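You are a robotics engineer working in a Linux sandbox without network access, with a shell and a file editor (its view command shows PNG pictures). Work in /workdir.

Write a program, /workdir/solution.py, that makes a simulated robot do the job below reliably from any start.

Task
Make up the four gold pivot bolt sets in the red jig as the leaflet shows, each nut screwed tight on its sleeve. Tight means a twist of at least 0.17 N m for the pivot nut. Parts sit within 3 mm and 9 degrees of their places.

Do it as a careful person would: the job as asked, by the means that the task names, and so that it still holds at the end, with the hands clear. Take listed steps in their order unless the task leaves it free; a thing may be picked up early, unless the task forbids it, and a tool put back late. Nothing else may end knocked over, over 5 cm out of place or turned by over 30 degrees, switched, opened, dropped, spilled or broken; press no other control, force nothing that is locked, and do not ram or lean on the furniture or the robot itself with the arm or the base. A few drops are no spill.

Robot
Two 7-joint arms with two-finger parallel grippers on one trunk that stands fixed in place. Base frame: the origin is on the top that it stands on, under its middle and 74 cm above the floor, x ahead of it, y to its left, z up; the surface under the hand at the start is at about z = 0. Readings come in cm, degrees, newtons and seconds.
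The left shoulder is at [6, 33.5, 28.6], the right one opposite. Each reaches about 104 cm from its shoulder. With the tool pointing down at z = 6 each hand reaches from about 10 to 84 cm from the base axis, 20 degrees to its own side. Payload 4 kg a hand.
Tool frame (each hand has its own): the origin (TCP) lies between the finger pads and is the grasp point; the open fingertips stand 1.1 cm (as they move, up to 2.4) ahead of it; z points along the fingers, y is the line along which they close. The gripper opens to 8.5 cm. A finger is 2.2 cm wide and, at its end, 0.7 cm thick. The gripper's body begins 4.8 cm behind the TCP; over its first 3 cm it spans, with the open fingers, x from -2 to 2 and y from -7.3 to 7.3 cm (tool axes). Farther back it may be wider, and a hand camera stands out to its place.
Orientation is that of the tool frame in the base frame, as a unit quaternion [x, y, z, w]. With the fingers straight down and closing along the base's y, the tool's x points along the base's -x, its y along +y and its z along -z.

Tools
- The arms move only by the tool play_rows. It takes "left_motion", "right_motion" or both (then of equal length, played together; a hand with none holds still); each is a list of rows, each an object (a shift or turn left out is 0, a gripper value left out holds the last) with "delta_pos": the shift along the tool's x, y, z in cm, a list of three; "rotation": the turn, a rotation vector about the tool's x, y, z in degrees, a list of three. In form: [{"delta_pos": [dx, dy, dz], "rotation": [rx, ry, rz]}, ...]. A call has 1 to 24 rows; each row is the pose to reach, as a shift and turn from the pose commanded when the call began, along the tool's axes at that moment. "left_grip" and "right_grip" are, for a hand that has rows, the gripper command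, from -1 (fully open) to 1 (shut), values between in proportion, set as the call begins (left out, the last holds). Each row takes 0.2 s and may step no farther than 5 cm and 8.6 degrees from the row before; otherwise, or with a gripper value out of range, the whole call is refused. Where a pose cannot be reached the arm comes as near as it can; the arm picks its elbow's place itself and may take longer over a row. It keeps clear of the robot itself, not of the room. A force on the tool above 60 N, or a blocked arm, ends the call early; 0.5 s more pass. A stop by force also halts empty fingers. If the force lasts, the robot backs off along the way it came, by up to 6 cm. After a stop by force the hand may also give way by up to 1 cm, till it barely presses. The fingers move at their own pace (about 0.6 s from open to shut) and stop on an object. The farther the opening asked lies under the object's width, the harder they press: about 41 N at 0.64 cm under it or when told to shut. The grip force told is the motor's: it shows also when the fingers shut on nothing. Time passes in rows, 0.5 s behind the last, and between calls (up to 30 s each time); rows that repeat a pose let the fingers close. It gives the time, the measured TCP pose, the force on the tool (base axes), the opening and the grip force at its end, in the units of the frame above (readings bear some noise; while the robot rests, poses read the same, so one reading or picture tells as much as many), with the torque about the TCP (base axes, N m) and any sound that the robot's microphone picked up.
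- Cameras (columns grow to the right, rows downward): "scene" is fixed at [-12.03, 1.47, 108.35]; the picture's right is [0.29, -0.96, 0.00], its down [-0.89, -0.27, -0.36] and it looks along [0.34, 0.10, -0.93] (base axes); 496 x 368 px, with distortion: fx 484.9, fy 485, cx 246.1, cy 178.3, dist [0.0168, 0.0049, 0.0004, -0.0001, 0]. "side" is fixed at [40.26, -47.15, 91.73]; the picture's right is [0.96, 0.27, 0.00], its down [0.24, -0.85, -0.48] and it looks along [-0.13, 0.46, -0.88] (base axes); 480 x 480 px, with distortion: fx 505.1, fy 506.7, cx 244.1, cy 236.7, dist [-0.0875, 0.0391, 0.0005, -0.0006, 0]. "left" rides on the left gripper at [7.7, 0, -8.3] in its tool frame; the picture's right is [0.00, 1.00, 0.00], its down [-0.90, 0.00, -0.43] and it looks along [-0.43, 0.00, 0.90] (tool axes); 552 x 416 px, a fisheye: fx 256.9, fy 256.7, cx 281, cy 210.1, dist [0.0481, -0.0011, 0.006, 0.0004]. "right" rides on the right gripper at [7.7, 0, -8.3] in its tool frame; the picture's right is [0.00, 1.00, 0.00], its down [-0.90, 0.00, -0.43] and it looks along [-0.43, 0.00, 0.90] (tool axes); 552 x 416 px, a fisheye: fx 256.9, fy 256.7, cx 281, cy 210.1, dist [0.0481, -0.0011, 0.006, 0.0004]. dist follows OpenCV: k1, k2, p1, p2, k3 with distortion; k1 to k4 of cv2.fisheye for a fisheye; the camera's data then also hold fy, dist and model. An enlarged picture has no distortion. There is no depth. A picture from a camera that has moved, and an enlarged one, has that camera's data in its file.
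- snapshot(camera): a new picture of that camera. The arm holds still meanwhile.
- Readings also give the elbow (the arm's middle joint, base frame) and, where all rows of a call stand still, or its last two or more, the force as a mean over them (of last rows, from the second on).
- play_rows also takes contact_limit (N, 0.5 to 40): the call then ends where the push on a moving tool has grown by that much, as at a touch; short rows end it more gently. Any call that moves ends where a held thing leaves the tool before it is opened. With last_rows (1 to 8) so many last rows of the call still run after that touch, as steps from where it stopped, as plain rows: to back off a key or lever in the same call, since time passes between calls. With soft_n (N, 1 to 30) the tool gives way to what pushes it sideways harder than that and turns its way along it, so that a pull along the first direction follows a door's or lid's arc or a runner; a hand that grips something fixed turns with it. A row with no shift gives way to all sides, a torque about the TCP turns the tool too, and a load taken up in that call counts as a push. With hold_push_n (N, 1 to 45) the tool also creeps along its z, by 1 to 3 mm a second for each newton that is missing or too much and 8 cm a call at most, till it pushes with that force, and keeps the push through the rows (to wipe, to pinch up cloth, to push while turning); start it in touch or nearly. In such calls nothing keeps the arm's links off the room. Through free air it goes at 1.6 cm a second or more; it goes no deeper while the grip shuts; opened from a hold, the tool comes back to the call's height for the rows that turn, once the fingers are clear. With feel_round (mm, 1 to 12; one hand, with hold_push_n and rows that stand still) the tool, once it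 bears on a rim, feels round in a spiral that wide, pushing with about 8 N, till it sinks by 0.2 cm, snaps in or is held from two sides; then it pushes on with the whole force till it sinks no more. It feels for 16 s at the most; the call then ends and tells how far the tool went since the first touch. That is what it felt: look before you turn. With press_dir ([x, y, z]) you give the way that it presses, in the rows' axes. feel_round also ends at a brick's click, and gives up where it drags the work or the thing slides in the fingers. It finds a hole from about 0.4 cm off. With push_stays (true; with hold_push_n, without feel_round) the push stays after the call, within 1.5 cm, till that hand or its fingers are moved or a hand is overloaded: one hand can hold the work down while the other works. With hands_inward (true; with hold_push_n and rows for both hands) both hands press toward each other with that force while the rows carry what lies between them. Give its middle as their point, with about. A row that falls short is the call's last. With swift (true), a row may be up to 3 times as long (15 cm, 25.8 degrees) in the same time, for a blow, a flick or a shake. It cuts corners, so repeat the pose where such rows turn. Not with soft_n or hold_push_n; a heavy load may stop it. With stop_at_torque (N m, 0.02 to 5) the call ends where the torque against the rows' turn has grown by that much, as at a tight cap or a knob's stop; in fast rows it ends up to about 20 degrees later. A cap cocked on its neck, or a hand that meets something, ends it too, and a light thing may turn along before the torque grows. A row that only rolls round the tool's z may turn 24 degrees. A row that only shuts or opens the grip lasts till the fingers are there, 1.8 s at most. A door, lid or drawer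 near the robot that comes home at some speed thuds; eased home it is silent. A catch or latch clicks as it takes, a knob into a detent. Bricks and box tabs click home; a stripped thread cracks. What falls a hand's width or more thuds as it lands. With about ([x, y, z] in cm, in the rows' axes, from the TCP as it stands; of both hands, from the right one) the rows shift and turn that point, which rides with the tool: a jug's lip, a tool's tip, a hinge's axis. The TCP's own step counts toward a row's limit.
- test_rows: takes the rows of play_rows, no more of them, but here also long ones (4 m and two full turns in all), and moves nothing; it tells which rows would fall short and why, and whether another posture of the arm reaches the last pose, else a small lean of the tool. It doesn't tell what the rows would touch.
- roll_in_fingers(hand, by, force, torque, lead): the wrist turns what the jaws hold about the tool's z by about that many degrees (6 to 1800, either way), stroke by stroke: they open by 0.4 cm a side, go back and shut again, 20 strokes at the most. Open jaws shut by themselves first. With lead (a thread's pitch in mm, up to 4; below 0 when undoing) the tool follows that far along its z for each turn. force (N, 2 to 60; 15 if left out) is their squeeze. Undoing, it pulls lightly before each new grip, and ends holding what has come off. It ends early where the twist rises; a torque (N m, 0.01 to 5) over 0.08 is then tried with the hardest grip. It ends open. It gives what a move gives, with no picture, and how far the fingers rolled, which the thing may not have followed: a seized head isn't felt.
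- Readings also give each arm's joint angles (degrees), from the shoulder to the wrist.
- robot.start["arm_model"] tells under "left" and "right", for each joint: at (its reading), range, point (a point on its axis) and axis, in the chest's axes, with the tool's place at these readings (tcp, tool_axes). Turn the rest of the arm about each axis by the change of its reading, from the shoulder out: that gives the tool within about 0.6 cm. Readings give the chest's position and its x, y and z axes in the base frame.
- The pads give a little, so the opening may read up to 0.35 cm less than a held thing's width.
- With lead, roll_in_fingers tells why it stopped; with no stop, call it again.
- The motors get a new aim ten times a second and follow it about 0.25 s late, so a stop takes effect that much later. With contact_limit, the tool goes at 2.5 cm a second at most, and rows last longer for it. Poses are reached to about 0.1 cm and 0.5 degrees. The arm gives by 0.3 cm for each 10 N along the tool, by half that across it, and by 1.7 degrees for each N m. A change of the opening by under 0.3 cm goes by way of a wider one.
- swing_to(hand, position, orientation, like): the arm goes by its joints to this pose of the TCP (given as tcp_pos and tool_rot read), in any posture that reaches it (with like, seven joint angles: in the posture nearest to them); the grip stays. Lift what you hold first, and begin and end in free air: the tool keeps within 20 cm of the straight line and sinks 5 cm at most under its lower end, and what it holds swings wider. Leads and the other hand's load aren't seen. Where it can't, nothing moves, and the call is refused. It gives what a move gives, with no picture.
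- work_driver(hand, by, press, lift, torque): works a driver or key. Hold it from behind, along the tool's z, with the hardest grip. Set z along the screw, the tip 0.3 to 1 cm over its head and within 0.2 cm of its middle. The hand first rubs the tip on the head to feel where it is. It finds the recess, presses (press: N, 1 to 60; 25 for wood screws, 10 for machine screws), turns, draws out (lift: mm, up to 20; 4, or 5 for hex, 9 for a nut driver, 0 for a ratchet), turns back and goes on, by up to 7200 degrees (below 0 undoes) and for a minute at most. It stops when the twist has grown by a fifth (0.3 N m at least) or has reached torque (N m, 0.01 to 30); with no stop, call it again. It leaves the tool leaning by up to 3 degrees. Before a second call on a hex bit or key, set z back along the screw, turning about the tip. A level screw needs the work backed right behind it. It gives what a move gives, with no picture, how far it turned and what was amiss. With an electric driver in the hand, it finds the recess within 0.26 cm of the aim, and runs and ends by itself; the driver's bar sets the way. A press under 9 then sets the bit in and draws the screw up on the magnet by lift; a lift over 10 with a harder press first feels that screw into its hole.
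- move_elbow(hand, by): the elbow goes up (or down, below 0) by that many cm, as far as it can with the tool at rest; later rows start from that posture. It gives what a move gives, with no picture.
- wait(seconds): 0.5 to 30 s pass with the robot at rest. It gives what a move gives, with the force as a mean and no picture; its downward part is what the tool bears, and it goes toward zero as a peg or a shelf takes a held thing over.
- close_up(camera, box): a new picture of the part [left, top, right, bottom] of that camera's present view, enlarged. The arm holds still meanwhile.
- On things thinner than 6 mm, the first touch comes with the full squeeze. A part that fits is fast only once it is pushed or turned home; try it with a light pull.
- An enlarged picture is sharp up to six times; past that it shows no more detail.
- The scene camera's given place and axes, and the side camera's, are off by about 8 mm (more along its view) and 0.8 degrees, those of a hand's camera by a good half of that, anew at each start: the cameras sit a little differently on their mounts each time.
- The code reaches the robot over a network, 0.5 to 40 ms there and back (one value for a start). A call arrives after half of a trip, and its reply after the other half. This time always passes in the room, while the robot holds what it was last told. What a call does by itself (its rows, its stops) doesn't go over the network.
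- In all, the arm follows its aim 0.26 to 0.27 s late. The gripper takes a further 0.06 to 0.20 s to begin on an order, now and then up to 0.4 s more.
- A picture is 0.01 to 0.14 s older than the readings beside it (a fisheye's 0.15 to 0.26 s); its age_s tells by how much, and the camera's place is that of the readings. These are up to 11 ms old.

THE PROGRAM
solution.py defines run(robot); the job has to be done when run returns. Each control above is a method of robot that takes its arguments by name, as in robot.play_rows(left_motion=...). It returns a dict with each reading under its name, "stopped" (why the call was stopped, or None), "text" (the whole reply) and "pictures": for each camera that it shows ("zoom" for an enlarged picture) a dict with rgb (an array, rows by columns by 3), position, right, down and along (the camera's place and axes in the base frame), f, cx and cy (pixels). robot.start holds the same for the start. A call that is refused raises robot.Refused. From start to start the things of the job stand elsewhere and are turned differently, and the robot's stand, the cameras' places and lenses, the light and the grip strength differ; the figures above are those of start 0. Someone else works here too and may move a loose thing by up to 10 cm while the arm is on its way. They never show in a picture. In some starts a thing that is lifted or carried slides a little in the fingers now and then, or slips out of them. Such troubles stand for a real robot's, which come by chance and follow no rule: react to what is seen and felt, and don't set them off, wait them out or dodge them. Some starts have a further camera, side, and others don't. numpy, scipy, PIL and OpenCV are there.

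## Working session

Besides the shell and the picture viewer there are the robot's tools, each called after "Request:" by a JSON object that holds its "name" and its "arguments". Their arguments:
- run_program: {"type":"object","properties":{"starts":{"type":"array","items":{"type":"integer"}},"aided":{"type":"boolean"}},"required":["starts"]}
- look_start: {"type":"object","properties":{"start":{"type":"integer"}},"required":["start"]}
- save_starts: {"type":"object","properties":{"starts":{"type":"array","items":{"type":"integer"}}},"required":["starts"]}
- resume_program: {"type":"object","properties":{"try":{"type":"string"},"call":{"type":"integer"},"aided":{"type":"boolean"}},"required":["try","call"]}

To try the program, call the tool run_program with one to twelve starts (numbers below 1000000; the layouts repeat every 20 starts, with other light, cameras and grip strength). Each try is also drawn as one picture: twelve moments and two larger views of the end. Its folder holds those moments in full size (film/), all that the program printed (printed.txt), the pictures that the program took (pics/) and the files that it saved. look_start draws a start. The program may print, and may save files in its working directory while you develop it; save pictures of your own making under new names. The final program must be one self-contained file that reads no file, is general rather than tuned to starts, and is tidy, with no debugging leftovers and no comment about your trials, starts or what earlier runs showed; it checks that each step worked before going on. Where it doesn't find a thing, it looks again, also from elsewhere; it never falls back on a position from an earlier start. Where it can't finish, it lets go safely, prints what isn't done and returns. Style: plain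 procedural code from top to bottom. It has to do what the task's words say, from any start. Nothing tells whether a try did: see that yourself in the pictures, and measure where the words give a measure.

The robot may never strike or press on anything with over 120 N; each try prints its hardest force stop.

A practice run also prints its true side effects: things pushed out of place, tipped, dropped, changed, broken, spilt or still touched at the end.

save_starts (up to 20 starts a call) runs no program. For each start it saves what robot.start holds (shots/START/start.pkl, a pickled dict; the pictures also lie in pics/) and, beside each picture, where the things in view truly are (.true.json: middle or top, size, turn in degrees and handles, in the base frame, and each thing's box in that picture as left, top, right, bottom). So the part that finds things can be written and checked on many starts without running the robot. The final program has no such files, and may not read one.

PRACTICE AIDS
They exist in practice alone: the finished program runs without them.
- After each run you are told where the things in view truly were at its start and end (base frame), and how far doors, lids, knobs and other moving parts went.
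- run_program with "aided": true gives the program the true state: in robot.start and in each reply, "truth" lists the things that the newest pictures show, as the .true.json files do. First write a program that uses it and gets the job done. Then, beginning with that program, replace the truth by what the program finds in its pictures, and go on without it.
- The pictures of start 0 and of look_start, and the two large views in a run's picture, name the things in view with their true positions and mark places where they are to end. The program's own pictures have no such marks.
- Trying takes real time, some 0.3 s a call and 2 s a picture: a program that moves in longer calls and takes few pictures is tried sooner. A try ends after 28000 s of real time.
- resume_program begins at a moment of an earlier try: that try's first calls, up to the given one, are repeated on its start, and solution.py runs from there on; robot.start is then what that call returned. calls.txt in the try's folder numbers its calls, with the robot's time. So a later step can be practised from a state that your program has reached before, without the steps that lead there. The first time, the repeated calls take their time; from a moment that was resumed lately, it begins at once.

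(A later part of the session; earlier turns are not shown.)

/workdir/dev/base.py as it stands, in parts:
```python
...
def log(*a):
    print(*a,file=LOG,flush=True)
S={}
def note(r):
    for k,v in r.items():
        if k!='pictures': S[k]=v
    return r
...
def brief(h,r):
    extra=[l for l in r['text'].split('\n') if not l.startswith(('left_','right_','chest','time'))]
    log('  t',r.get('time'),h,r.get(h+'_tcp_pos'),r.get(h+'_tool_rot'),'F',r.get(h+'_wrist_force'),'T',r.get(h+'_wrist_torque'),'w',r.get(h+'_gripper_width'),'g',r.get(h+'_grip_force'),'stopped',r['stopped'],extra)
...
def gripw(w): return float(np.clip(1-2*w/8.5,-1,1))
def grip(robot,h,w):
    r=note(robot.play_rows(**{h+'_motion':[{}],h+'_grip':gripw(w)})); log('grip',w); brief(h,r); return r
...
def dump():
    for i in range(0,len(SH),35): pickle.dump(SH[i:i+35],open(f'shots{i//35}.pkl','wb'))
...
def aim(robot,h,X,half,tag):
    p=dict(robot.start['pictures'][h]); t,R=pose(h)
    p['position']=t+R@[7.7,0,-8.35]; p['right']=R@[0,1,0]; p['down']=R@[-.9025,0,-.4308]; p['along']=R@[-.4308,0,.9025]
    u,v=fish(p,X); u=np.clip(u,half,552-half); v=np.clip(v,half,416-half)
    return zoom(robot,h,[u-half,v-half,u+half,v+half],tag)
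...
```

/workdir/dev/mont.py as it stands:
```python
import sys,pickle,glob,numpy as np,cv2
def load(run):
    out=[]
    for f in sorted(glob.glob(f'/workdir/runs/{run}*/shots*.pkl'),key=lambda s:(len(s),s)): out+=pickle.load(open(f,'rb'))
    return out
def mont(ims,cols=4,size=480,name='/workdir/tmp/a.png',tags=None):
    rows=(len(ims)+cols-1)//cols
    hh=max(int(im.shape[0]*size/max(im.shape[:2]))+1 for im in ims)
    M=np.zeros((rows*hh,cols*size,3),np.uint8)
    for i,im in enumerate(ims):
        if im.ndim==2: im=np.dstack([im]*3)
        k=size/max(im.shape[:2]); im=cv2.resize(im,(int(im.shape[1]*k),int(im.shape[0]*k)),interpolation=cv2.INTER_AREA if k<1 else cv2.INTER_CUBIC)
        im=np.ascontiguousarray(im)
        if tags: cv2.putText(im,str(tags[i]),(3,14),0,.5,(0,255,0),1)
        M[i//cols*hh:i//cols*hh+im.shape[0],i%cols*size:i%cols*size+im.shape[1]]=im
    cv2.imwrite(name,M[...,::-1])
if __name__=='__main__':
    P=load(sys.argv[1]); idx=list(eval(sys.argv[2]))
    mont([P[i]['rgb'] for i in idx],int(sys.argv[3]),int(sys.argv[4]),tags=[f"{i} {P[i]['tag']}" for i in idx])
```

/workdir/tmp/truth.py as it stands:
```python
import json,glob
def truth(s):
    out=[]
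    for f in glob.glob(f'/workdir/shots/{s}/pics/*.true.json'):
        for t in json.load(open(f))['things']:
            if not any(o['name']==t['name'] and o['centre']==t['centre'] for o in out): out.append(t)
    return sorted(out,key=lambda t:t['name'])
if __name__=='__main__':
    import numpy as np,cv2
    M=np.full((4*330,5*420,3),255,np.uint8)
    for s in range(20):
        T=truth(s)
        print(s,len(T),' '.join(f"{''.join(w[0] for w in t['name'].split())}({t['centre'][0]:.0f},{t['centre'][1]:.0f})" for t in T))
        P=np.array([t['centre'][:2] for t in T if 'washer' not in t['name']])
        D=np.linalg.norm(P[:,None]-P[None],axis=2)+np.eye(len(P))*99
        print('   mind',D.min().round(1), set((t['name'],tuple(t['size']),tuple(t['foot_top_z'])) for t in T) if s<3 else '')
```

View /workdir/tmp/a.png

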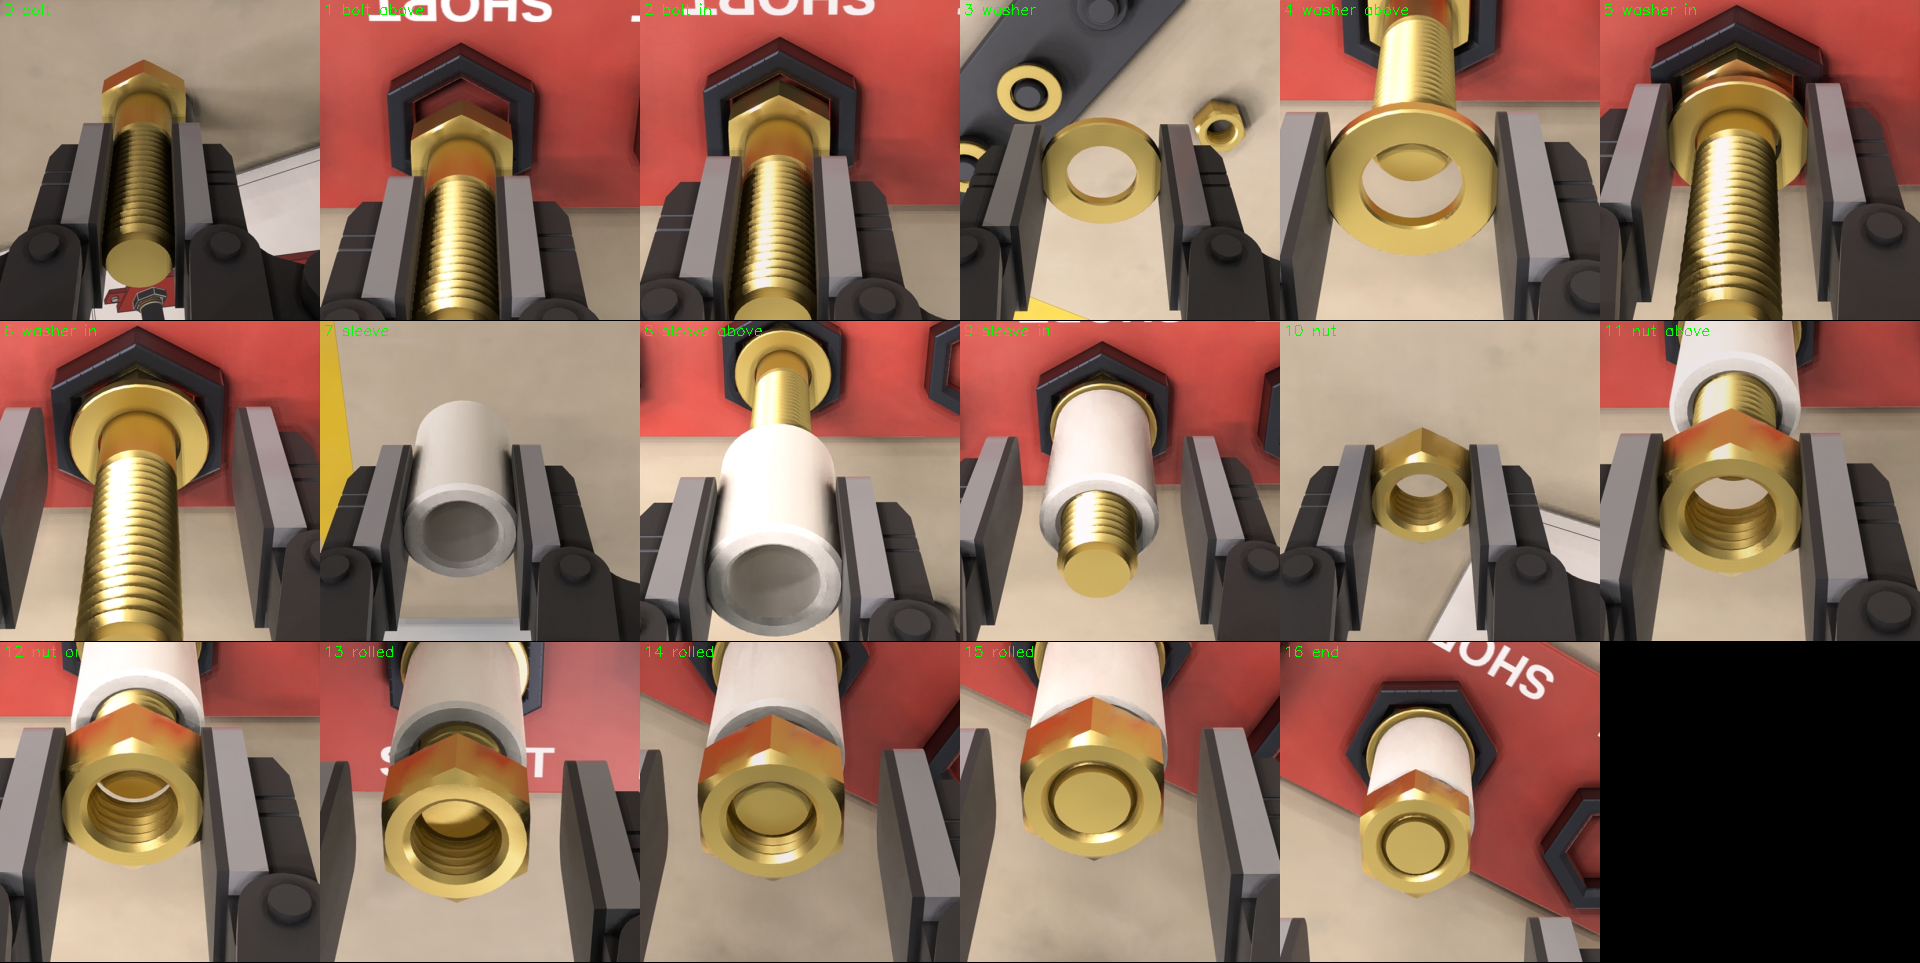

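```bash
cd /workdir; tail -12 runs/005_start0/calls.txt; cat > dev/lg <<'E'
#!/bin/bash
sed -E -e 's/"(right|left) joints allow[^"]*"//' -e 's/stopped None//' -e 's/; the commanded pose now lies on the row.s line, as far along as the tool got//g' -e 's/, /,/g' /workdir/runs/$1*/log.txt | tr '\n' '~' | sed 's/~  t/ t/g' | tr '~' '\n'
E
chmod +x dev/lg
cat > dev/e4.py <<'E'
def play(robot,h,rows,tag,g=None,**kw):
    a={h+'_motion':rows}
    if g is not None: a[h+'_grip']=gripw(g)
    r=note(robot.play_rows(**a,**kw)); log(tag,kw); brief(h,r); return r
def roll(robot,h,deg,dz,step,tag,g=None,hold=0,**kw):
    n=int(np.ceil(abs(deg)/step))
    rows=[{'delta_pos':[0,0,dz*i/n],'rotation':[0,0,deg*i/n]} for i in range(1,n+1)]
    return play(robot,h,rows+rows[-1:]*hold,tag,g,**kw)
def run(robot):
    note(robot.start); h='right'
    r=note(robot.roll_in_fingers(hand=h,by=720,lead=2,torque=.3)); log('roll'); brief(h,r); log(S['right_joint angles'])
    aim(robot,h,[29,7.7,7],50,'rolled')
    roll(robot,h,-120,0,23,'back')
    grip(robot,h,0)
    for k in range(14):
        r=roll(robot,h,4,0,2,'turn',hold=3)
        if abs(r['right_wrist_torque'][2])>.9: break
    for k in range(12):
        r=roll(robot,h,-4,0,2,'undo',hold=3)
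    roll(robot,h,-40,0,10,'undo',hold=3)
    r=roll(robot,h,100,.05,5,'redo',hold=3,stop_at_torque=.25)
    r=note(robot.wait(seconds=.5)); log('wait'); brief(h,r)
    log(r['truth'][0], [t for t in r['truth'] if 'nut' in t['name']])
    dump()
E
cat dev/base.py dev/e4.py > solution.py
```

```text
57 72.7 s play_rows
58 72.7 s close_up
59 74.8 s play_rows
60 74.8 s close_up
61 97.1 s roll_in_fingers
62 97.1 s close_up
63 158.8 s roll_in_fingers
64 158.9 s close_up
65 230.7 s roll_in_fingers
66 230.7 s close_up
67 231.7 s play_rows
68 231.8 s close_up
```

Request:
{"name": "resume_program", "arguments": {"try": "005_start0", "call": 65, "aided": true}}

```text
start 0: the program crashed; ended at 254 s after 1 calls; force stops 0; side effects: none; picture: runs/006_start0/film.png
truly, at the start (base frame, cm): long pivot bolt middle [25.8, 35.0, 4.5], turned 147.0 degrees; pivot washer middle [30.3, -14.0, 2.8], turned -99.0 degrees; black sleeve middle [33.2, 31.3, 3.2], turned -73.0 degrees; short pivot bolt middle [34.3, 15.2, 3.3], turned -52.0 degrees; pivot washer middle [29.4, -19.3, 2.8], turned -99.0 degrees; white sleeve middle [6.7, -11.6, 1.9], turned 88.0 degrees; short pivot bolt middle [14.8, 28.1, 3.3], turned -132.0 degrees; pivot washer middle [28.6, -24.7, 2.8], turned -99.0 degrees; white sleeve middle [47.2, -27.8, 1.9], turned -70.0 degrees; long pivot bolt middle [24.9, 41.2, 4.5], turned -46.0 degrees; pivot washer middle [27.7, -30.0, 2.8], turned -99.0 degrees; black sleeve middle [41.4, 13.6, 3.2], turned 107.0 degrees; pivot nut middle [15.1, -9.6, 0.7], turned -172.0 degrees; pivot nut middle [39.2, -17.4, 0.7], turned 51.0 degrees; pivot nut middle [18.2, 0.2, 0.7], turned -165.0 degrees; pivot nut middle [8.5, -23.6, 0.7], turned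 -29.0 degrees
truly, at the end (base frame, cm): long pivot bolt middle [25.8, 35.0, 4.5], turned 147.0 degrees; pivot washer middle [29.1, 7.7, 1.9], turned -44.0 degrees; black sleeve middle [33.2, 31.3, 3.2], turned -73.0 degrees; short pivot bolt middle [29.0, 7.7, 4.1], turned -32.0 degrees; pivot washer middle [29.4, -19.4, 2.8], turned -99.0 degrees; white sleeve middle [6.7, -11.6, 1.9], turned 88.0 degrees; short pivot bolt middle [14.8, 28.1, 3.3], turned -132.0 degrees; pivot washer middle [28.6, -24.7, 2.8], turned -99.0 degrees; white sleeve middle [29.0, 7.7, 4.0], turned -71.0 degrees; long pivot bolt middle [24.9, 41.2, 4.5], turned -46.0 degrees; pivot washer middle [27.7, -30.0, 2.8], turned -99.0 degrees; black sleeve middle [41.4, 13.6, 3.2], turned 107.0 degrees; pivot nut middle [15.1, -9.6, 0.7], turned -172.0 degrees; pivot nut middle [29.0, 7.7, 6.6], turned 12.0 degrees; pivot nut middle [18.2, 0.2, 0.7], turned -165.0 degrees; pivot nut middle [8.5, -23.6, 0.7], turned -29.0 degrees
Traceback (most recent call last):
  File "solution.py", line 81, in run
    aim(robot,h,[29,7.7,7],50,'rolled')
    ~~~^^^^^^^^^^^^^^^^^^^^^^^^^^^^^^^^
  File "solution.py", line 55, in aim
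    p=dict(robot.start['pictures'][h]); t,R=pose(h)
           ~~~~~~~~~~~~~~~~~~~~~~~^^^
KeyError: 'right'
```

```bash
cd /workdir; dev/lg 006
```

```text
roll t 253.6 right [28.97,7.67,8.88] [0.936,0.352,-0.001,-0.001] F [0.5,0.1,0.0] T [0.01,-0.04,0.0] w 3.61 g 0.0 stopped the twist at the wrist rose to the torque asked for ['fingers rolled: 41.0','strokes: 2','stopped: the twist at the wrist rose to the torque asked for']
[57.7,36.5,-3.8,99.6,3.0,44.0,-21.8]
```

```bash
cd /workdir; sed -i "s/p=dict(robot.start\['pictures'\]\[h\]);/p=dict(f=256.9,fy=256.7,cx=281,cy=210.1,dist=[0.0481, -0.0011, 0.006, 0.0004]);/" dev/base.py; sed -i "/log(r\['truth'\]/d" dev/e4.py; cat dev/base.py dev/e4.py > solution.py
```

```text
(no output)
```

Request:
{"name": "resume_program", "arguments": {"try": "005_start0", "call": 65, "aided": true}}

```text
start 0: the program ran to its end; ended at 305 s after 33 calls; force stops 0; side effects: bs nut1 is still touched; picture: runs/007_start0/film.png
truly, at the start (base frame, cm): long pivot bolt middle [25.8, 35.0, 4.5], turned 147.0 degrees; pivot washer middle [30.3, -14.0, 2.8], turned -99.0 degrees; black sleeve middle [33.2, 31.3, 3.2], turned -73.0 degrees; short pivot bolt middle [34.3, 15.2, 3.3], turned -52.0 degrees; pivot washer middle [29.4, -19.3, 2.8], turned -99.0 degrees; white sleeve middle [6.7, -11.6, 1.9], turned 88.0 degrees; short pivot bolt middle [14.8, 28.1, 3.3], turned -132.0 degrees; pivot washer middle [28.6, -24.7, 2.8], turned -99.0 degrees; white sleeve middle [47.2, -27.8, 1.9], turned -70.0 degrees; long pivot bolt middle [24.9, 41.2, 4.5], turned -46.0 degrees; pivot washer middle [27.7, -30.0, 2.8], turned -99.0 degrees; black sleeve middle [41.4, 13.6, 3.2], turned 107.0 degrees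; pivot nut middle [15.1, -9.6, 0.7], turned -172.0 degrees; pivot nut middle [39.2, -17.4, 0.7], turned 51.0 degrees; pivot nut middle [18.2, 0.2, 0.7], turned -165.0 degrees; pivot nut middle [8.5, -23.6, 0.7], turned -29.0 degrees
truly, at the end (base frame, cm): long pivot bolt middle [25.8, 35.0, 4.5], turned 147.0 degrees; pivot washer middle [29.0, 7.7, 2.0], turned -45.0 degrees; black sleeve middle [33.2, 31.3, 3.2], turned -73.0 degrees; short pivot bolt middle [29.0, 7.7, 4.1], turned -33.0 degrees; pivot washer middle [29.4, -19.4, 2.8], turned -99.0 degrees; white sleeve middle [6.7, -11.6, 1.9], turned 88.0 degrees; short pivot bolt middle [14.8, 28.1, 3.3], turned -132.0 degrees; pivot washer middle [28.6, -24.7, 2.8], turned -99.0 degrees; white sleeve middle [29.0, 7.7, 4.0], turned -72.0 degrees; long pivot bolt middle [24.9, 41.2, 4.5], turned -46.0 degrees; pivot washer middle [27.7, -30.0, 2.8], turned -99.0 degrees; black sleeve middle [41.4, 13.6, 3.2], turned 107.0 degrees; pivot nut middle [15.1, -9.6, 0.7], turned -172.0 degrees; pivot nut middle [29.0, 7.7, 6.6], turned 19.0 degrees; pivot nut middle [18.2, 0.2, 0.7], turned -165.0 degrees; pivot nut middle [8.5, -23.6, 0.7], turned -29.0 degrees
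```

```bash
cd /workdir; dev/lg 007
```

```text
roll t 253.6 right [28.97,7.67,8.88] [0.936,0.352,-0.001,-0.001] F [0.5,0.1,0.0] T [0.01,-0.04,0.0] w 3.61 g 0.0 stopped the twist at the wrist rose to the torque asked for ['fingers rolled: 41.0','strokes: 2','stopped: the twist at the wrist rose to the torque asked for']
[57.7,36.5,-3.8,99.6,3.0,44.0,-21.8]
back {} t 255.7 right [28.99,7.63,8.96] [0.161,0.987,0.0,-0.003] F [-0.8,-0.1,0.5] T [0.01,0.03,0.0] w 3.61 g 0.0  []
grip 0 t 256.8 right [28.97,7.71,8.83] [0.162,0.987,0.0,-0.004] F [0.3,1.5,-0.5] T [0.05,0.0,0.01] w 2.41 g 40.8  []
turn {} t 258.4 right [28.97,7.72,8.87] [0.189,0.982,0.001,-0.004] F [0.1,0.0,0.2] T [-0.01,0.0,0.48] w 2.41 g 40.7  []
turn {} t 259.9 right [28.94,7.7,8.86] [0.222,0.975,0.001,-0.002] F [-0.3,3.1,-0.1] T [0.14,0.01,0.62] w 2.44 g 41.0  []
turn {} t 262.2 right [28.95,7.69,8.86] [0.258,0.966,0.002,-0.002] F [0.5,0.3,0.3] T [0.05,-0.05,0.53] w 2.52 g 40.6  []
turn {} t 263.7 right [28.96,7.71,8.86] [0.288,0.958,-0.001,0.0] F [0.7,0.2,-0.7] T [0.0,0.01,0.58] w 2.56 g 40.7  []
turn {} t 265.2 right [28.95,7.72,8.87] [0.324,0.946,-0.001,0.0] F [1.0,-0.3,0.6] T [-0.01,-0.05,0.53] w 2.61 g 41.2  []
turn {} t 266.7 right [28.94,7.74,8.87] [0.358,0.934,0.0,0.0] F [-0.1,0.6,-0.3] T [0.06,-0.06,0.45] w 2.68 g 40.9  []
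turn {} t 268.2 right [28.95,7.74,8.88] [0.391,0.921,0.0,0.0] F [0.6,0.8,0.2] T [0.05,-0.03,0.41] w 2.72 g 40.8  []
turn {} t 269.8 right [28.98,7.72,8.88] [0.424,0.906,0.0,0.0] F [0.7,0.0,-0.5] T [-0.06,-0.02,0.36] w 2.77 g 40.5  []
turn {} t 271.3 right [28.93,7.75,8.89] [0.454,0.891,0.001,0.0] F [-0.6,1.1,0.3] T [-0.02,0.02,0.35] w 2.77 g 40.8  []
turn {} t 272.8 right [29.01,7.68,8.9] [0.487,0.873,0.0,-0.003] F [1.1,0.1,0.2] T [0.01,-0.03,0.28] w 2.77 g 41.1  []
turn {} t 274.3 right [28.99,7.7,8.91] [0.518,0.855,0.0,-0.003] F [0.4,0.2,1.1] T [0.02,-0.02,0.21] w 2.77 g 41.3  []
turn {} t 275.9 right [29.01,7.7,8.92] [0.549,0.836,-0.003,0.0] F [1.0,0.2,-0.5] T [-0.02,0.0,0.13] w 2.74 g 40.6  []
turn {} t 278.1 right [28.99,7.73,8.9] [0.578,0.816,-0.003,-0.001] F [-0.6,0.8,0.3] T [0.04,0.0,0.01] w 2.69 g 40.8  []
turn {} t 279.7 right [29.0,7.72,8.88] [0.612,0.791,-0.003,0.0] F [0.2,-0.4,0.3] T [-0.04,0.04,-0.29] w 2.43 g 40.6  []
undo {} t 281.2 right [28.97,7.69,8.88] [0.588,0.809,0.0,0.002] F [2.5,0.6,0.3] T [0.05,-0.11,-0.59] w 2.47 g 40.8  []
undo {} t 282.7 right [28.99,7.67,8.88] [0.556,0.831,0.0,-0.002] F [-0.4,-0.3,-1.1] T [0.01,0.04,-0.46] w 2.49 g 40.9  []
undo {} t 284.2 right [28.99,7.67,8.88] [0.525,0.851,0.0,-0.002] F [0.6,-0.5,0.2] T [0.02,0.01,-0.3] w 2.49 g 40.9  []
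undo {} t 285.8 right [29.0,7.66,8.88] [0.495,0.869,0.0,-0.002] F [-0.4,-0.1,0.4] T [-0.01,0.02,-0.27] w 2.51 g 40.9  []
undo {} t 287.3 right [29.01,7.67,8.88] [0.461,0.887,0.0,-0.001] F [0.3,0.0,0.1] T [-0.02,-0.03,-0.04] w 2.4 g 41.1  []
undo {} t 288.8 right [29.01,7.67,8.88] [0.429,0.903,0.0,-0.002] F [0.6,-0.7,-0.7] T [-0.01,0.01,-0.02] w 2.4 g 41.0  []
undo {} t 290.3 right [29.01,7.67,8.89] [0.397,0.918,0.0,-0.002] F [0.9,-0.5,-0.1] T [0.0,-0.01,0.04] w 2.4 g 40.7  []
undo {} t 291.8 right [29.02,7.67,8.89] [0.365,0.931,0.0,-0.001] F [0.1,0.4,-0.8] T [0.0,0.0,0.0] w 2.4 g 40.7  []
undo {} t 293.4 right [29.02,7.67,8.89] [0.333,0.943,0.0,-0.001] F [-0.2,-0.5,0.1] T [0.01,0.06,0.0] w 2.4 g 40.7  []
undo {} t 294.9 right [29.02,7.67,8.89] [0.3,0.954,0.0,-0.001] F [0.3,0.8,-0.2] T [0.0,-0.01,-0.03] w 2.4 g 40.5  []
undo {} t 296.4 right [28.99,7.66,8.9] [0.267,0.964,0.001,0.0] F [0.3,0.0,0.1] T [0.01,-0.02,0.0] w 2.4 g 40.5  []
undo {} t 297.9 right [29.01,7.67,8.9] [0.232,0.973,-0.001,-0.001] F [0.6,-0.8,-0.5] T [0.0,-0.03,0.03] w 2.4 g 40.8  []
undo {} t 299.9 right [29.0,7.66,8.92] [-0.116,0.993,0.0,0.002] F [1.9,0.4,-0.3] T [0.06,-0.12,-0.04] w 2.4 g 40.6  []
redo {'stop_at_torque': 0.25} t 304.1 right [28.97,7.68,8.88] [0.583,0.813,0.002,-0.001] F [-0.5,0.2,1.0] T [0.01,0.01,-0.02] w 2.4 g 40.3 stopped stopped in row 18 (right hand): the torque grew by the amount asked; the commanded pose is now the measured one [,'stopped in row 18 (right hand): the torque grew by the amount asked; the commanded pose is now the measured one']
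wait t 305.1 right [28.98,7.67,8.88] [0.582,0.813,0.002,-0.002] F [0.7,0.8,1.1] T [0.05,0.03,0.0] w 2.4 g 40.7  []
```

```bash
cd /workdir
cat > tmp/room.py <<'E'
import sys; sys.path.insert(0,'/workdir/dev')
from mont import *
def proj(p,X):
    C=np.array([p['right'],p['down'],p['along']]).T; q=(X-p['position'])@C; k=p['dist']
    if p['model']=='fisheye':
        r=np.hypot(q[...,0],q[...,1]); th=np.arctan2(r,q[...,2]); n=q[...,:2]*(th*(1+k[0]*th**2+k[1]*th**4+k[2]*th**6+k[3]*th**8)/r)[...,None]
    else:
        n=q[...,:2]/q[...,2:]; r2=(n**2).sum(-1,keepdims=True); n=n*(1+k[0]*r2+k[1]*r2**2)
    return (n*[p['f'],p['fy']]+[p['cx'],p['cy']]).astype(np.float32)
res=.25
gx,gy=np.meshgrid(np.arange(85,-15,-res),np.arange(80,-80,-res),indexing='ij')
ims=[]
for s in range(20):
    P=pickle.load(open(f'/workdir/shots/{s}/start.pkl','rb'))['pictures']
    votes=0;seen=0
    for c,p in P.items():
        if 'dist' not in p: p.update(dist=[0,0],model='radial',fy=p['f'])
        uv=proj(p,np.dstack([gx,gy,gx*0+.8])); o=cv2.remap(p['rgb'],uv[...,0],uv[...,1],1).astype(float)
        votes=votes+((o[...,0]>1.5*o[...,1])&(o[...,0]>50))
    m=cv2.morphologyEx((votes>=2).astype(np.uint8),cv2.MORPH_CLOSE,np.ones((5,5)))
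    n,l,st,_=cv2.connectedComponentsWithStats(m); k=1+st[1:,4].argmax()
    (cx,cy),(a,b),ang=cv2.minAreaRect(np.c_[gx[l==k],gy[l==k]].astype(np.float32))
    if a>b: ang-=90
    print(s,round(cx,1),round(cy,1),round(ang,1),round(a),round(b),end=' | ')
    t=np.radians(ang); jx,jy=np.meshgrid(np.arange(50,-10,-res),np.arange(65,-55,-res),indexing='ij')
    X=np.dstack([cx+jx*np.cos(t)-jy*np.sin(t),cy+jx*np.sin(t)+jy*np.cos(t),jx*0])
    O=[]
    for c in('left','right'):
        uv=proj(P[c],X); O.append(cv2.remap(P[c]['rgb'],uv[...,0],uv[...,1],1))
    o=np.where((jy>0)[...,None],O[0],O[1]); o[::40,::2]=(0,255,255); o[::2,20::40]=(0,255,255)
    ims.append(o)
mont(ims,4,480,tags=list(range(20)))
E
python3 tmp/room.py
```

```text
0 28.2 11.5 0.0 32 8 | 1 29.0 2.0 0.0 30 7 | 2 27.9 -4.4 0.0 31 7 | 3 33.1 1.5 0.0 30 8 | 4 33.0 -3.9 0.0 31 8 | 5 23.2 6.1 0.0 28 8 | 6 33.4 -3.9 0.0 7 31 | 7 33.6 -3.9 0.0 31 7 | 8 27.8 1.0 0.0 30 8 | 9 28.5 1.0 0.0 31 8 | 10 33.2 1.0 0.9 8 30 | 11 28.1 6.2 0.0 30 7 | 12 33.5 6.6 0.0 32 8 | 13 33.4 0.4 0.0 31 7 | 14 33.1 1.0 0.0 31 7 | 15 32.2 1.6 0.0 29 8 | 16 28.9 5.2 0.0 31 8 | 17 28.6 -4.6 0.0 30 8 | 18 34.1 -13.5 0.0 31 8 | 19 28.5 6.6 0.0 32 8 | 
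```

View /workdir/tmp/a.png

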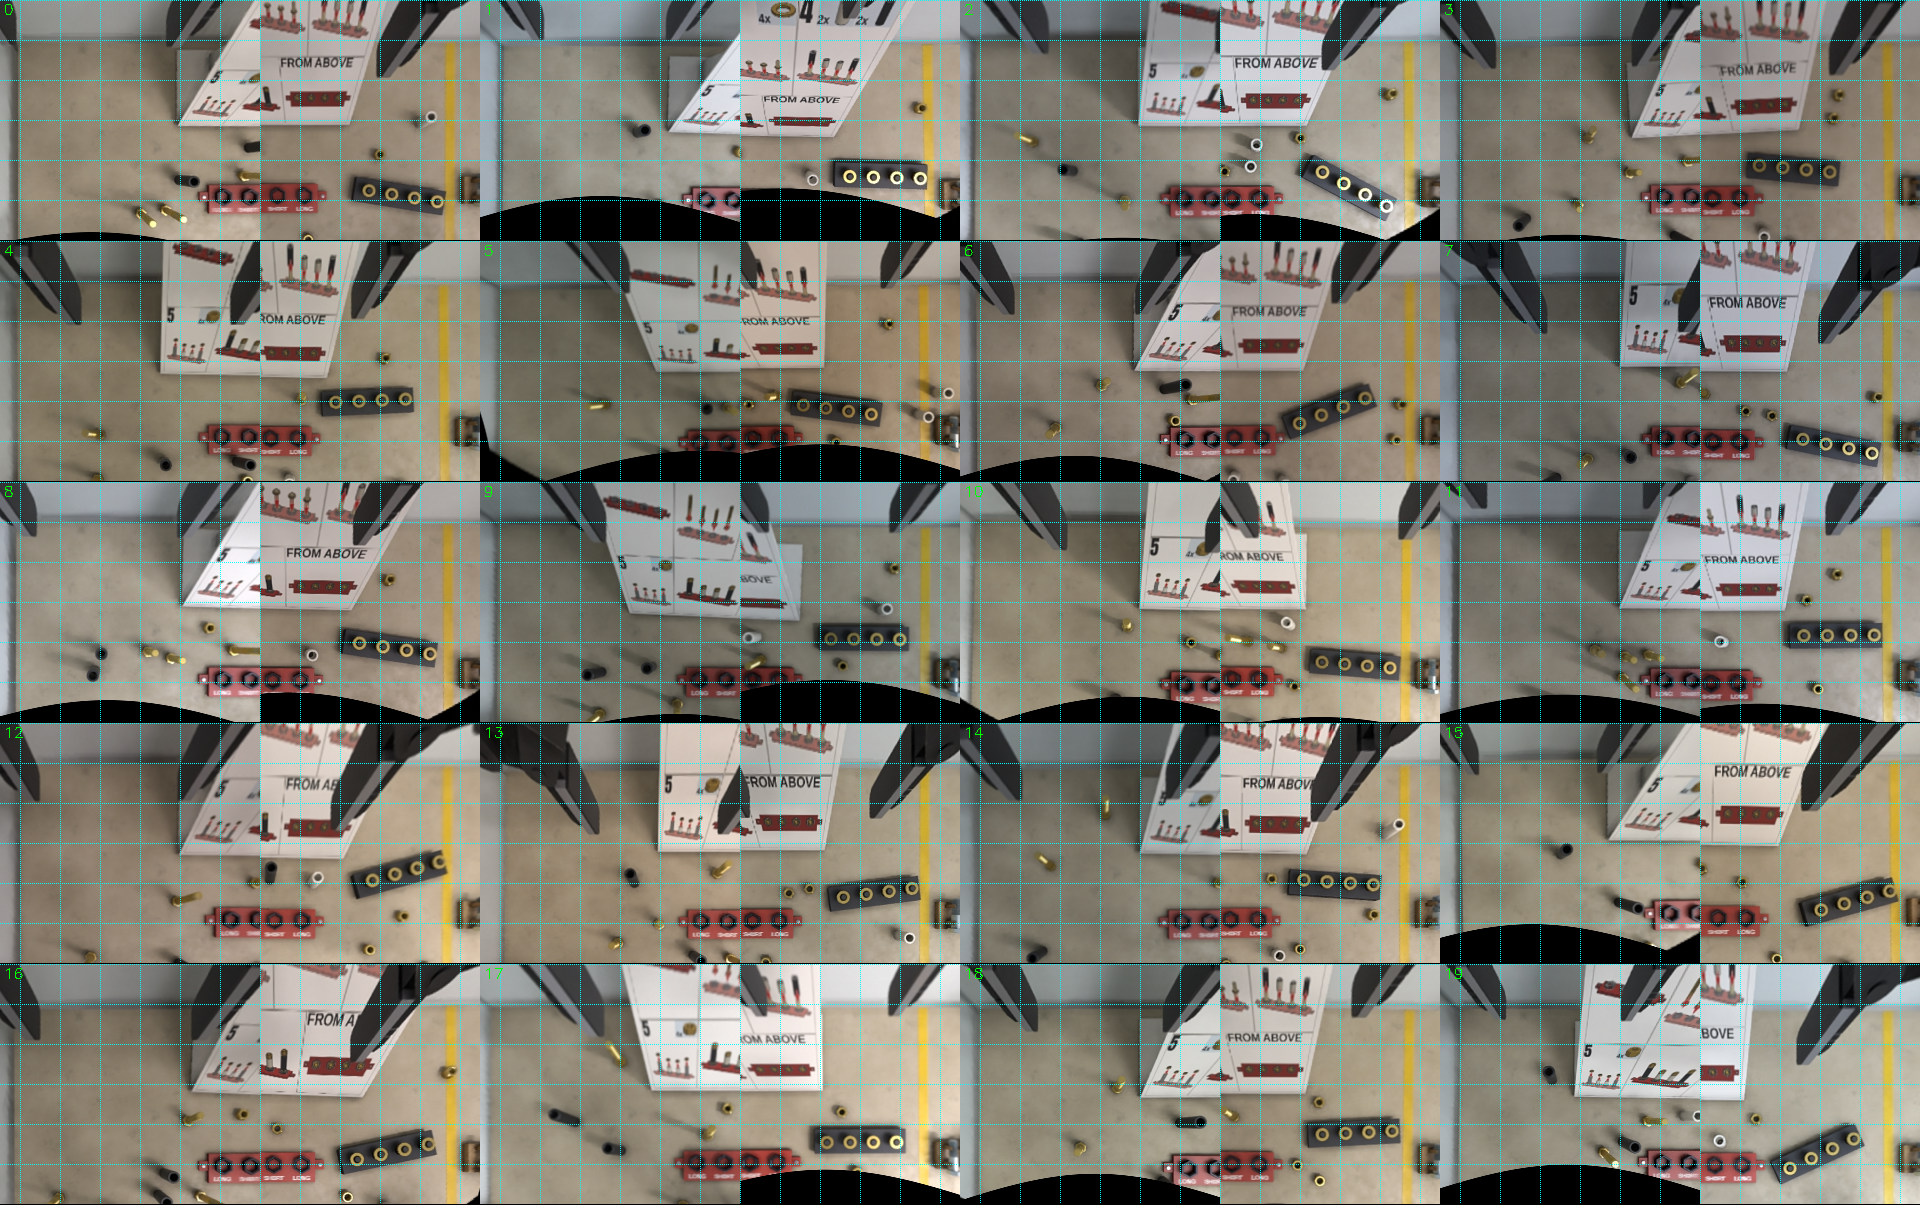

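```bash
cd /workdir; mkdir -p dev/src
cat > dev/src/10_head.py <<'E'
"""Make up the four pivot bolt sets in the red jig: bolts, washers, sleeves, then nuts.

Lengths are in cm and angles in degrees. A pose is a 4 x 4 matrix in the base frame.
A part's own frame has its origin under the middle of its foot and its z along its axis.
"""
from types import SimpleNamespace

import cv2
import numpy as np
from scipy import ndimage
from scipy.optimize import least_squares
from scipy.spatial.transform import Rotation

# The robot.
HANDS = ("left", "right")
SIDE = {"left": 1, "right": -1}
SHOULDER = {"left": np.array([6, 33.3, 28.6]), "right": np.array([6, -33.3, 28.6])}
UPPER_ARM, FOREARM, WRIST_TO_TCP = 42.1, 31.4, 31.0
FULL_OPENING = 8.5
CAMERA_IN_TOOL = np.array([[0, -0.9025, -0.4307, 7.7], [1, 0, 0, 0], [0, -0.4307, 0.9025, -8.3], [0, 0, 0, 1]])
FINGER_ROW = 246  # The fingers show below this row of a hand camera's picture.

# The jig, in its own frame: y runs along the pockets, x away from the labels.
POCKET_PITCH = 6.6
PLATE_TOP, COLLAR_TOP = 0.8, 1.73
PLATE_X, PLATE_HALF_LENGTH = (-4.22, 2.97), 13.2
COLLAR_FLATS, POCKET_FLATS = 3.68, 2.54

SURVEY_HEIGHT = 34.0


E
cat > dev/src/20_geom.py <<'E'
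# ---------------------------------------------------------------- geometry

def shift(x, y, z=0.0):
    pose = np.eye(4)
    pose[:3, 3] = x, y, z
    return pose


def spin(x, y, z):
    """The pose for a rotation vector."""
    pose = np.eye(4)
    pose[:3, :3] = cv2.Rodrigues(np.radians([x, y, z]))[0]
    return pose


def nudge(six):
    """The pose for three shifts and a rotation vector."""
    return shift(*six[:3]) @ spin(*six[3:])


def difference(start, end):
    """The nudge that leads from one pose to another, in the first one's axes."""
    step = np.linalg.inv(start) @ end
    return np.r_[step[:3, 3], Rotation.from_matrix(step[:3, :3]).as_rotvec(degrees=True)]


def apply(pose, points):
    return np.asarray(points, float) @ pose[:3, :3].T + pose[:3, 3]


def wrap(angle, period=360.0):
    return (angle + period / 2) % period - period / 2


def bearing(vector):
    return np.degrees(np.arctan2(vector[1], vector[0]))


def tool_pose(position, yaw, lean=0.0):
    """The tool pointing down, its camera behind it as seen along yaw; lean tips the fingers along yaw."""
    return shift(*position) @ spin(0, 0, yaw) @ spin(0, 180 - lean, 0)


def yaw_and_lean(pose):
    return wrap(bearing(pose[:3, 1]) - 90), np.degrees(np.arctan2(-pose[2, 0], -pose[2, 2]))


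def ring(radius, z, corners=36):
    angles = np.arange(corners) * 2 * np.pi / corners
    return np.c_[radius * np.cos(angles), radius * np.sin(angles), np.full(corners, z)]


def hexagon(flats, z):
    """A hexagon with two corners on the x axis."""
    return ring(flats / np.sqrt(3), z, 6)


E
cat > dev/src/30_arm.py <<'E'
# ---------------------------------------------------------------- moving the arms

def measured(job, hand):
    pose = shift(*job.readings[hand + "_tcp_pos"])
    pose[:3, :3] = Rotation.from_quat(job.readings[hand + "_tool_rot"]).as_matrix()
    return pose


def opening(job, hand):
    return job.readings[hand + "_gripper_width"]


def as_rows(steps):
    return [{"delta_pos": [float(v) for v in s[:3]], "rotation": [float(v) for v in s[3:]]} for s in steps]


def play(job, hand, steps, width=None, **options):
    """Play nudges from the commanded pose, and keep track of that pose. Returns why the call was stopped."""
    if width is not None:
        options[hand + "_grip"] = float(np.clip(1 - 2 * width / FULL_OPENING, -1, 1))
    reply = job.robot.play_rows(**{hand + "_motion": as_rows(steps)}, **options)
    job.readings.update(reply)
    aim = job.aim[hand] @ nudge(steps[-1])
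    error = difference(aim, measured(job, hand))
    astray = reply["stopped"] or np.abs(error[:3]).max() > 0.4 or np.abs(error[3:]).max() > 2
    job.aim[hand] = aim @ nudge(error if astray else 0.4 * error)
    return reply["stopped"]


def follow(job, hand, poses, settle=0, **options):
    """Go through closely spaced poses and rest for some rows at the last."""
    poses = list(poses) + list(poses[-1:]) * settle
    for first in range(0, len(poses), 20):
        stopped = play(job, hand, [difference(job.aim[hand], p) for p in poses[first:first + 20]], **options)
        if stopped:
            return stopped
    return None


def line(start, end, step=3.0):
    """Poses on the straight way from one pose to another."""
    whole = difference(start, end)
    count = int(max(np.linalg.norm(whole[:3]) / step, np.linalg.norm(whole[3:]) / 7)) + 1
    return [start @ nudge(whole * k / count) for k in range(1, count + 1)]


def move(job, hand, pose, step=3.0, **options):
    return follow(job, hand, line(job.aim[hand], pose, step), **options)


def set_grip(job, hand, width):
    play(job, hand, [np.zeros(6)], width=width)


def wrist_angle(hand, pose):
    """Roughly the last joint's turn: 0 with the camera on the far side from the shoulder."""
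    wrist = apply(pose, [0, 0, -WRIST_TO_TCP]) - SHOULDER[hand]
    return wrap(yaw_and_lean(pose)[0] - bearing(wrist) + 180)


def sweep(hand, start, end, via=()):
    """Poses from start to end through the points via, turning the way that the last joint allows."""
    (yaw0, lean0), (yaw1, lean1) = yaw_and_lean(start), yaw_and_lean(end)
    turn = wrist_angle(hand, end) - wrist_angle(hand, start)
    turn += wrap(yaw1 - yaw0 - turn)
    points = np.array([start[:3, 3], *via, end[:3, 3]])
    along = np.r_[0, np.cumsum(np.linalg.norm(np.diff(points, axis=0), axis=1) + 1e-6)]
    count = int(max(along[-1] / 3.5, np.hypot(turn, lean1 - lean0) / 7.5)) + 1
    return [tool_pose([np.interp(t * along[-1], along, c) for c in points.T], yaw0 + t * turn,
                      lean0 + t * (lean1 - lean0)) for t in np.arange(1, count + 1) / count]


E
cat > dev/src/40_cam.py <<'E'
# ---------------------------------------------------------------- pictures

def as_view(job, hand, picture):
    """A picture with its camera's pose as told and as corrected for the mount."""
    told = shift(*picture["position"])
    told[:3, :3] = np.array([picture["right"], picture["down"], picture["along"]]).T
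    return SimpleNamespace(hand=hand, rgb=np.asarray(picture["rgb"], np.float32), told=told,
                           pose=told @ nudge(job.mount[hand]),
                           focal=np.array([picture["f"], picture.get("fy", picture["f"])]),
                           centre=np.array([picture["cx"], picture["cy"]]),
                           fisheye=picture["dist"] if picture.get("model") == "fisheye" else None)


def fisheye_radius(view, angle):
    return angle * np.polyval([*view.fisheye[::-1], 1], angle ** 2)


def project(view, points, pose=None):
    """The pixels of points in the base frame."""
    pose = view.pose if pose is None else pose
    local = (np.asarray(points, float) - pose[:3, 3]) @ pose[:3, :3]
    across, depth = local[..., :2], local[..., 2:]
    if view.fisheye is None:
        return across / np.maximum(depth, 0.1) * view.focal + view.centre
    radius = np.linalg.norm(across, axis=-1, keepdims=True) + 1e-9
    return across / radius * fisheye_radius(view, np.arctan2(radius, depth)) * view.focal + view.centre


def on_level(view, pixels, z):
    """Where the rays through these pixels meet the height z."""
    across = (np.asarray(pixels, float) - view.centre) / view.focal
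    if view.fisheye is not None:
        radius = np.linalg.norm(across, axis=-1, keepdims=True) + 1e-9
        angles = np.linspace(0, 1.5, 300)
        across = across / radius * np.tan(np.interp(radius, fisheye_radius(view, angles), angles))
    rays = across @ view.pose[:3, :2].T + view.pose[:3, 2]
    return view.pose[:3, 3] + rays * (z - view.pose[2, 3]) / np.minimum(rays[..., 2:], -0.01)


def snapshot(job, hand):
    return as_view(job, hand, job.robot.snapshot(camera=hand)["pictures"][hand])


def close_up(job, hand, point, radius):
    """An enlarged view of what lies within radius of a point."""
    lens = job.lens[hand]
    camera = measured(job, hand) @ CAMERA_IN_TOOL @ nudge(job.mount[hand])
    half = float(np.clip(lens.focal[0] * np.arctan2(radius, np.linalg.norm(point - camera[:3, 3])), 40, 150))
    u, v = np.clip(project(lens, point, camera), half, np.array(lens.rgb.shape[1::-1]) - half).tolist()
    reply = job.robot.close_up(camera=hand, box=[u - half, v - half, u + half, v + half])
    return as_view(job, hand, reply["pictures"]["zoom"])


E
cat > dev/wrap.py <<'E'


# ======== development wrapper
import pickle as _pk, time as _tm, traceback as _tb, sys as _sys
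_LOG=open('log.txt','w'); _SH=[]; _N=[0,0]; _TR={}
def log(*a): print(*a,file=_LOG,flush=True)
_print=print
def print(*a,**k):
    if 'file' in k: return _print(*a,**k)
    _print('##',*a,file=_LOG,flush=True)
def _flush():
    if _SH:
        _pk.dump(_SH,open(f'shots{_N[1]}.pkl','wb')); _N[1]+=1; _SH.clear()
class _Proxy:
    def __init__(s,r): s._r=r; s.start=r.start; s.Refused=r.Refused; s.last=dict(r.start); s.npic=0
    def __getattr__(s,name):
        f=getattr(s._r,name)
        def call(**k):
            fr=_sys._getframe(1); st=[]
            while fr and fr.f_code.co_name!='run': st.append(fr.f_code.co_name); fr=fr.f_back
            st='/'.join([x for x in st if x not in('play','follow','move','close_up','snapshot','<listcomp>','<genexpr>')][:2][::-1])
            try: r=f(**k)
            except s.Refused as e: log('REFUSED',name,st,e); raise
            _N[0]+=1
            if name in('snapshot','close_up'):
                p=dict(list(r['pictures'].values())[0]); h=k['camera']
                p['png']=cv2.imencode('.png',np.asarray(p.pop('rgb')))[1]
                p.update(tag=st,hand=h,truth=r.get('truth'),call=_N[0],readings={a:b for a,b in s.last.items() if a.startswith(('left_','right_'))})
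                _TR['truth']=r.get('truth')
                _SH.append(p); log(_N[0],st,'pic',s.npic); s.npic+=1
                if len(_SH)>=30:_flush()
            elif name=='test_rows':
                log(_N[0],st,'test',{a:b for a,b in r.items() if a not in('text','pictures','truth','stopped')})
            else:
                s.last.update(r)
                h=k.get('hand') or ('left' if 'left_motion' in k else 'right')
                o={a:(len(b) if 'motion' in a else round(b,2) if isinstance(b,float) else b) for a,b in k.items()}
                extra=[l[:110] for l in r['text'].split('\n') if not l.startswith(('left_','right_','chest','time')) and 'joints allow' not in l]
                T=shift(0,0); T[:3,:3]=Rotation.from_quat(r[h+'_tool_rot']).as_matrix()
                log(_N[0],st,h[0].upper(),'' if name=='play_rows' else name,' '.join(f"{a.replace(h+'_','')[:7]}={b}" for a,b in o.items()),'t',r.get('time'),r[h+'_tcp_pos'],'yl %.1f %.1f'%yaw_and_lean(T),'F',r[h+'_wrist_force'],'Tz',r[h+'_wrist_torque'][2],'w',r[h+'_gripper_width'],'g',r[h+'_grip_force'],'q',[round(a) for a in r[h+'_joint angles']],*extra)
            return r
        return call
_run=run
def run(robot):
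    t=_tm.time()
    try: _run(_Proxy(robot))
    except Exception: log(_tb.format_exc()); raise
    finally: _flush(); log('real',round(_tm.time()-t),'cpu',round(_tm.process_time()))
E
cat > dev/build <<'E'
#!/bin/bash
cd /workdir
if [ "$1" = final ]; then cat dev/src/*.py | grep -v '# DEV$' > solution.py; else cat dev/src/*.py $1 dev/wrap.py > solution.py; fi
python3 -m py_compile solution.py; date
E
chmod +x dev/build
cat > dev/e5.py <<'E'
def run(robot):
    job=SimpleNamespace(robot=robot,readings=dict(robot.start),mount={h:np.zeros(6) for h in HANDS})
    job.aim={h:measured(job,h) for h in HANDS}
    job.lens={h:as_view(job,h,robot.start['pictures'][h]) for h in HANDS}
    park={'left':tool_pose([33,35,45],180),'right':tool_pose([22,-57,45],125)}
    for h in HANDS:
        p=job.aim[h][:3,3]; q7=job.readings[h+'_joint angles'][6]
        move(job,h,shift(0,0,max(0,SURVEY_HEIGHT-p[2]))@job.aim[h])
        move(job,h,tool_pose([38,30*SIDE[h],36],60*np.sign(q7)*SIDE[h]))
    follow(job,'left',sweep('left',job.aim['left'],park['left']))
    V=[]
    for h in('right','left'):
        s=SIDE[h]
        for x,y,yaw in [(36,35,90),(30,12,90),(22,6,180),(42,30,180)]+[(30,55,180)]*(h=='right'):
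            follow(job,h,sweep(h,job.aim[h],tool_pose([x,y*s,SURVEY_HEIGHT],yaw*s)),settle=2)
            V.append(snapshot(job,h))
        g=np.stack(np.meshgrid(np.arange(0,70,.25),np.arange(-50,50,.25),[.8],indexing='ij'),-1)[:,:,0]
        votes=0
        for v in V:
            uv=project(v,g).astype(np.float32); o=cv2.remap(v.rgb,uv[...,0],uv[...,1],1); votes=votes+((o[...,0]>1.5*o[...,1])&(o[...,0]>50))
        n,l,st,_=cv2.connectedComponentsWithStats(cv2.morphologyEx((votes>=2).astype(np.uint8),cv2.MORPH_CLOSE,np.ones((5,5)))); k=1+st[1:,4].argmax()
        J=np.r_[cv2.minAreaRect(g[l==k][:,:2].astype(np.float32))[0],.8]; log('jig',J)
        az=bearing(J-SHOULDER[h])
        for dx,dy,z,w in [(-2,0,24,-60),(0,6,14,-130),(0,-6,14,-40),(0,6,14,40),(0,-6,14,130),(-2,0,24,60)]:
            follow(job,h,sweep(h,job.aim[h],tool_pose([J[0]+dx,J[1]+dy,z],az+w-180)),settle=3)
            close_up(job,h,J+[0,dy/2,0],11)
        for tp in [tool_pose([14,-35*s,3],-100*s,25),tool_pose([14,-35*s,3],-120*s,30),tool_pose([14,35*s,3],180,0)]:
            robot.test_rows(**{h+'_motion':as_rows([difference(job.aim[h],shift(0,0,12)@tp),difference(job.aim[h],tp)])})
        robot.test_rows(**{h+'_motion':as_rows([[0,0,0,0,0,a] for a in(20,100,200,260,330)])})
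        follow(job,h,sweep(h,job.aim[h],park[h]))
E
sed -i 's/^    return out$/    for p in out:\n        if "png" in p: p["rgb"]=cv2.imdecode(p.pop("png"),1)\n    return out/' dev/mont.py
dev/build dev/e5.py
```

```text
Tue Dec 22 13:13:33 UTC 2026
```

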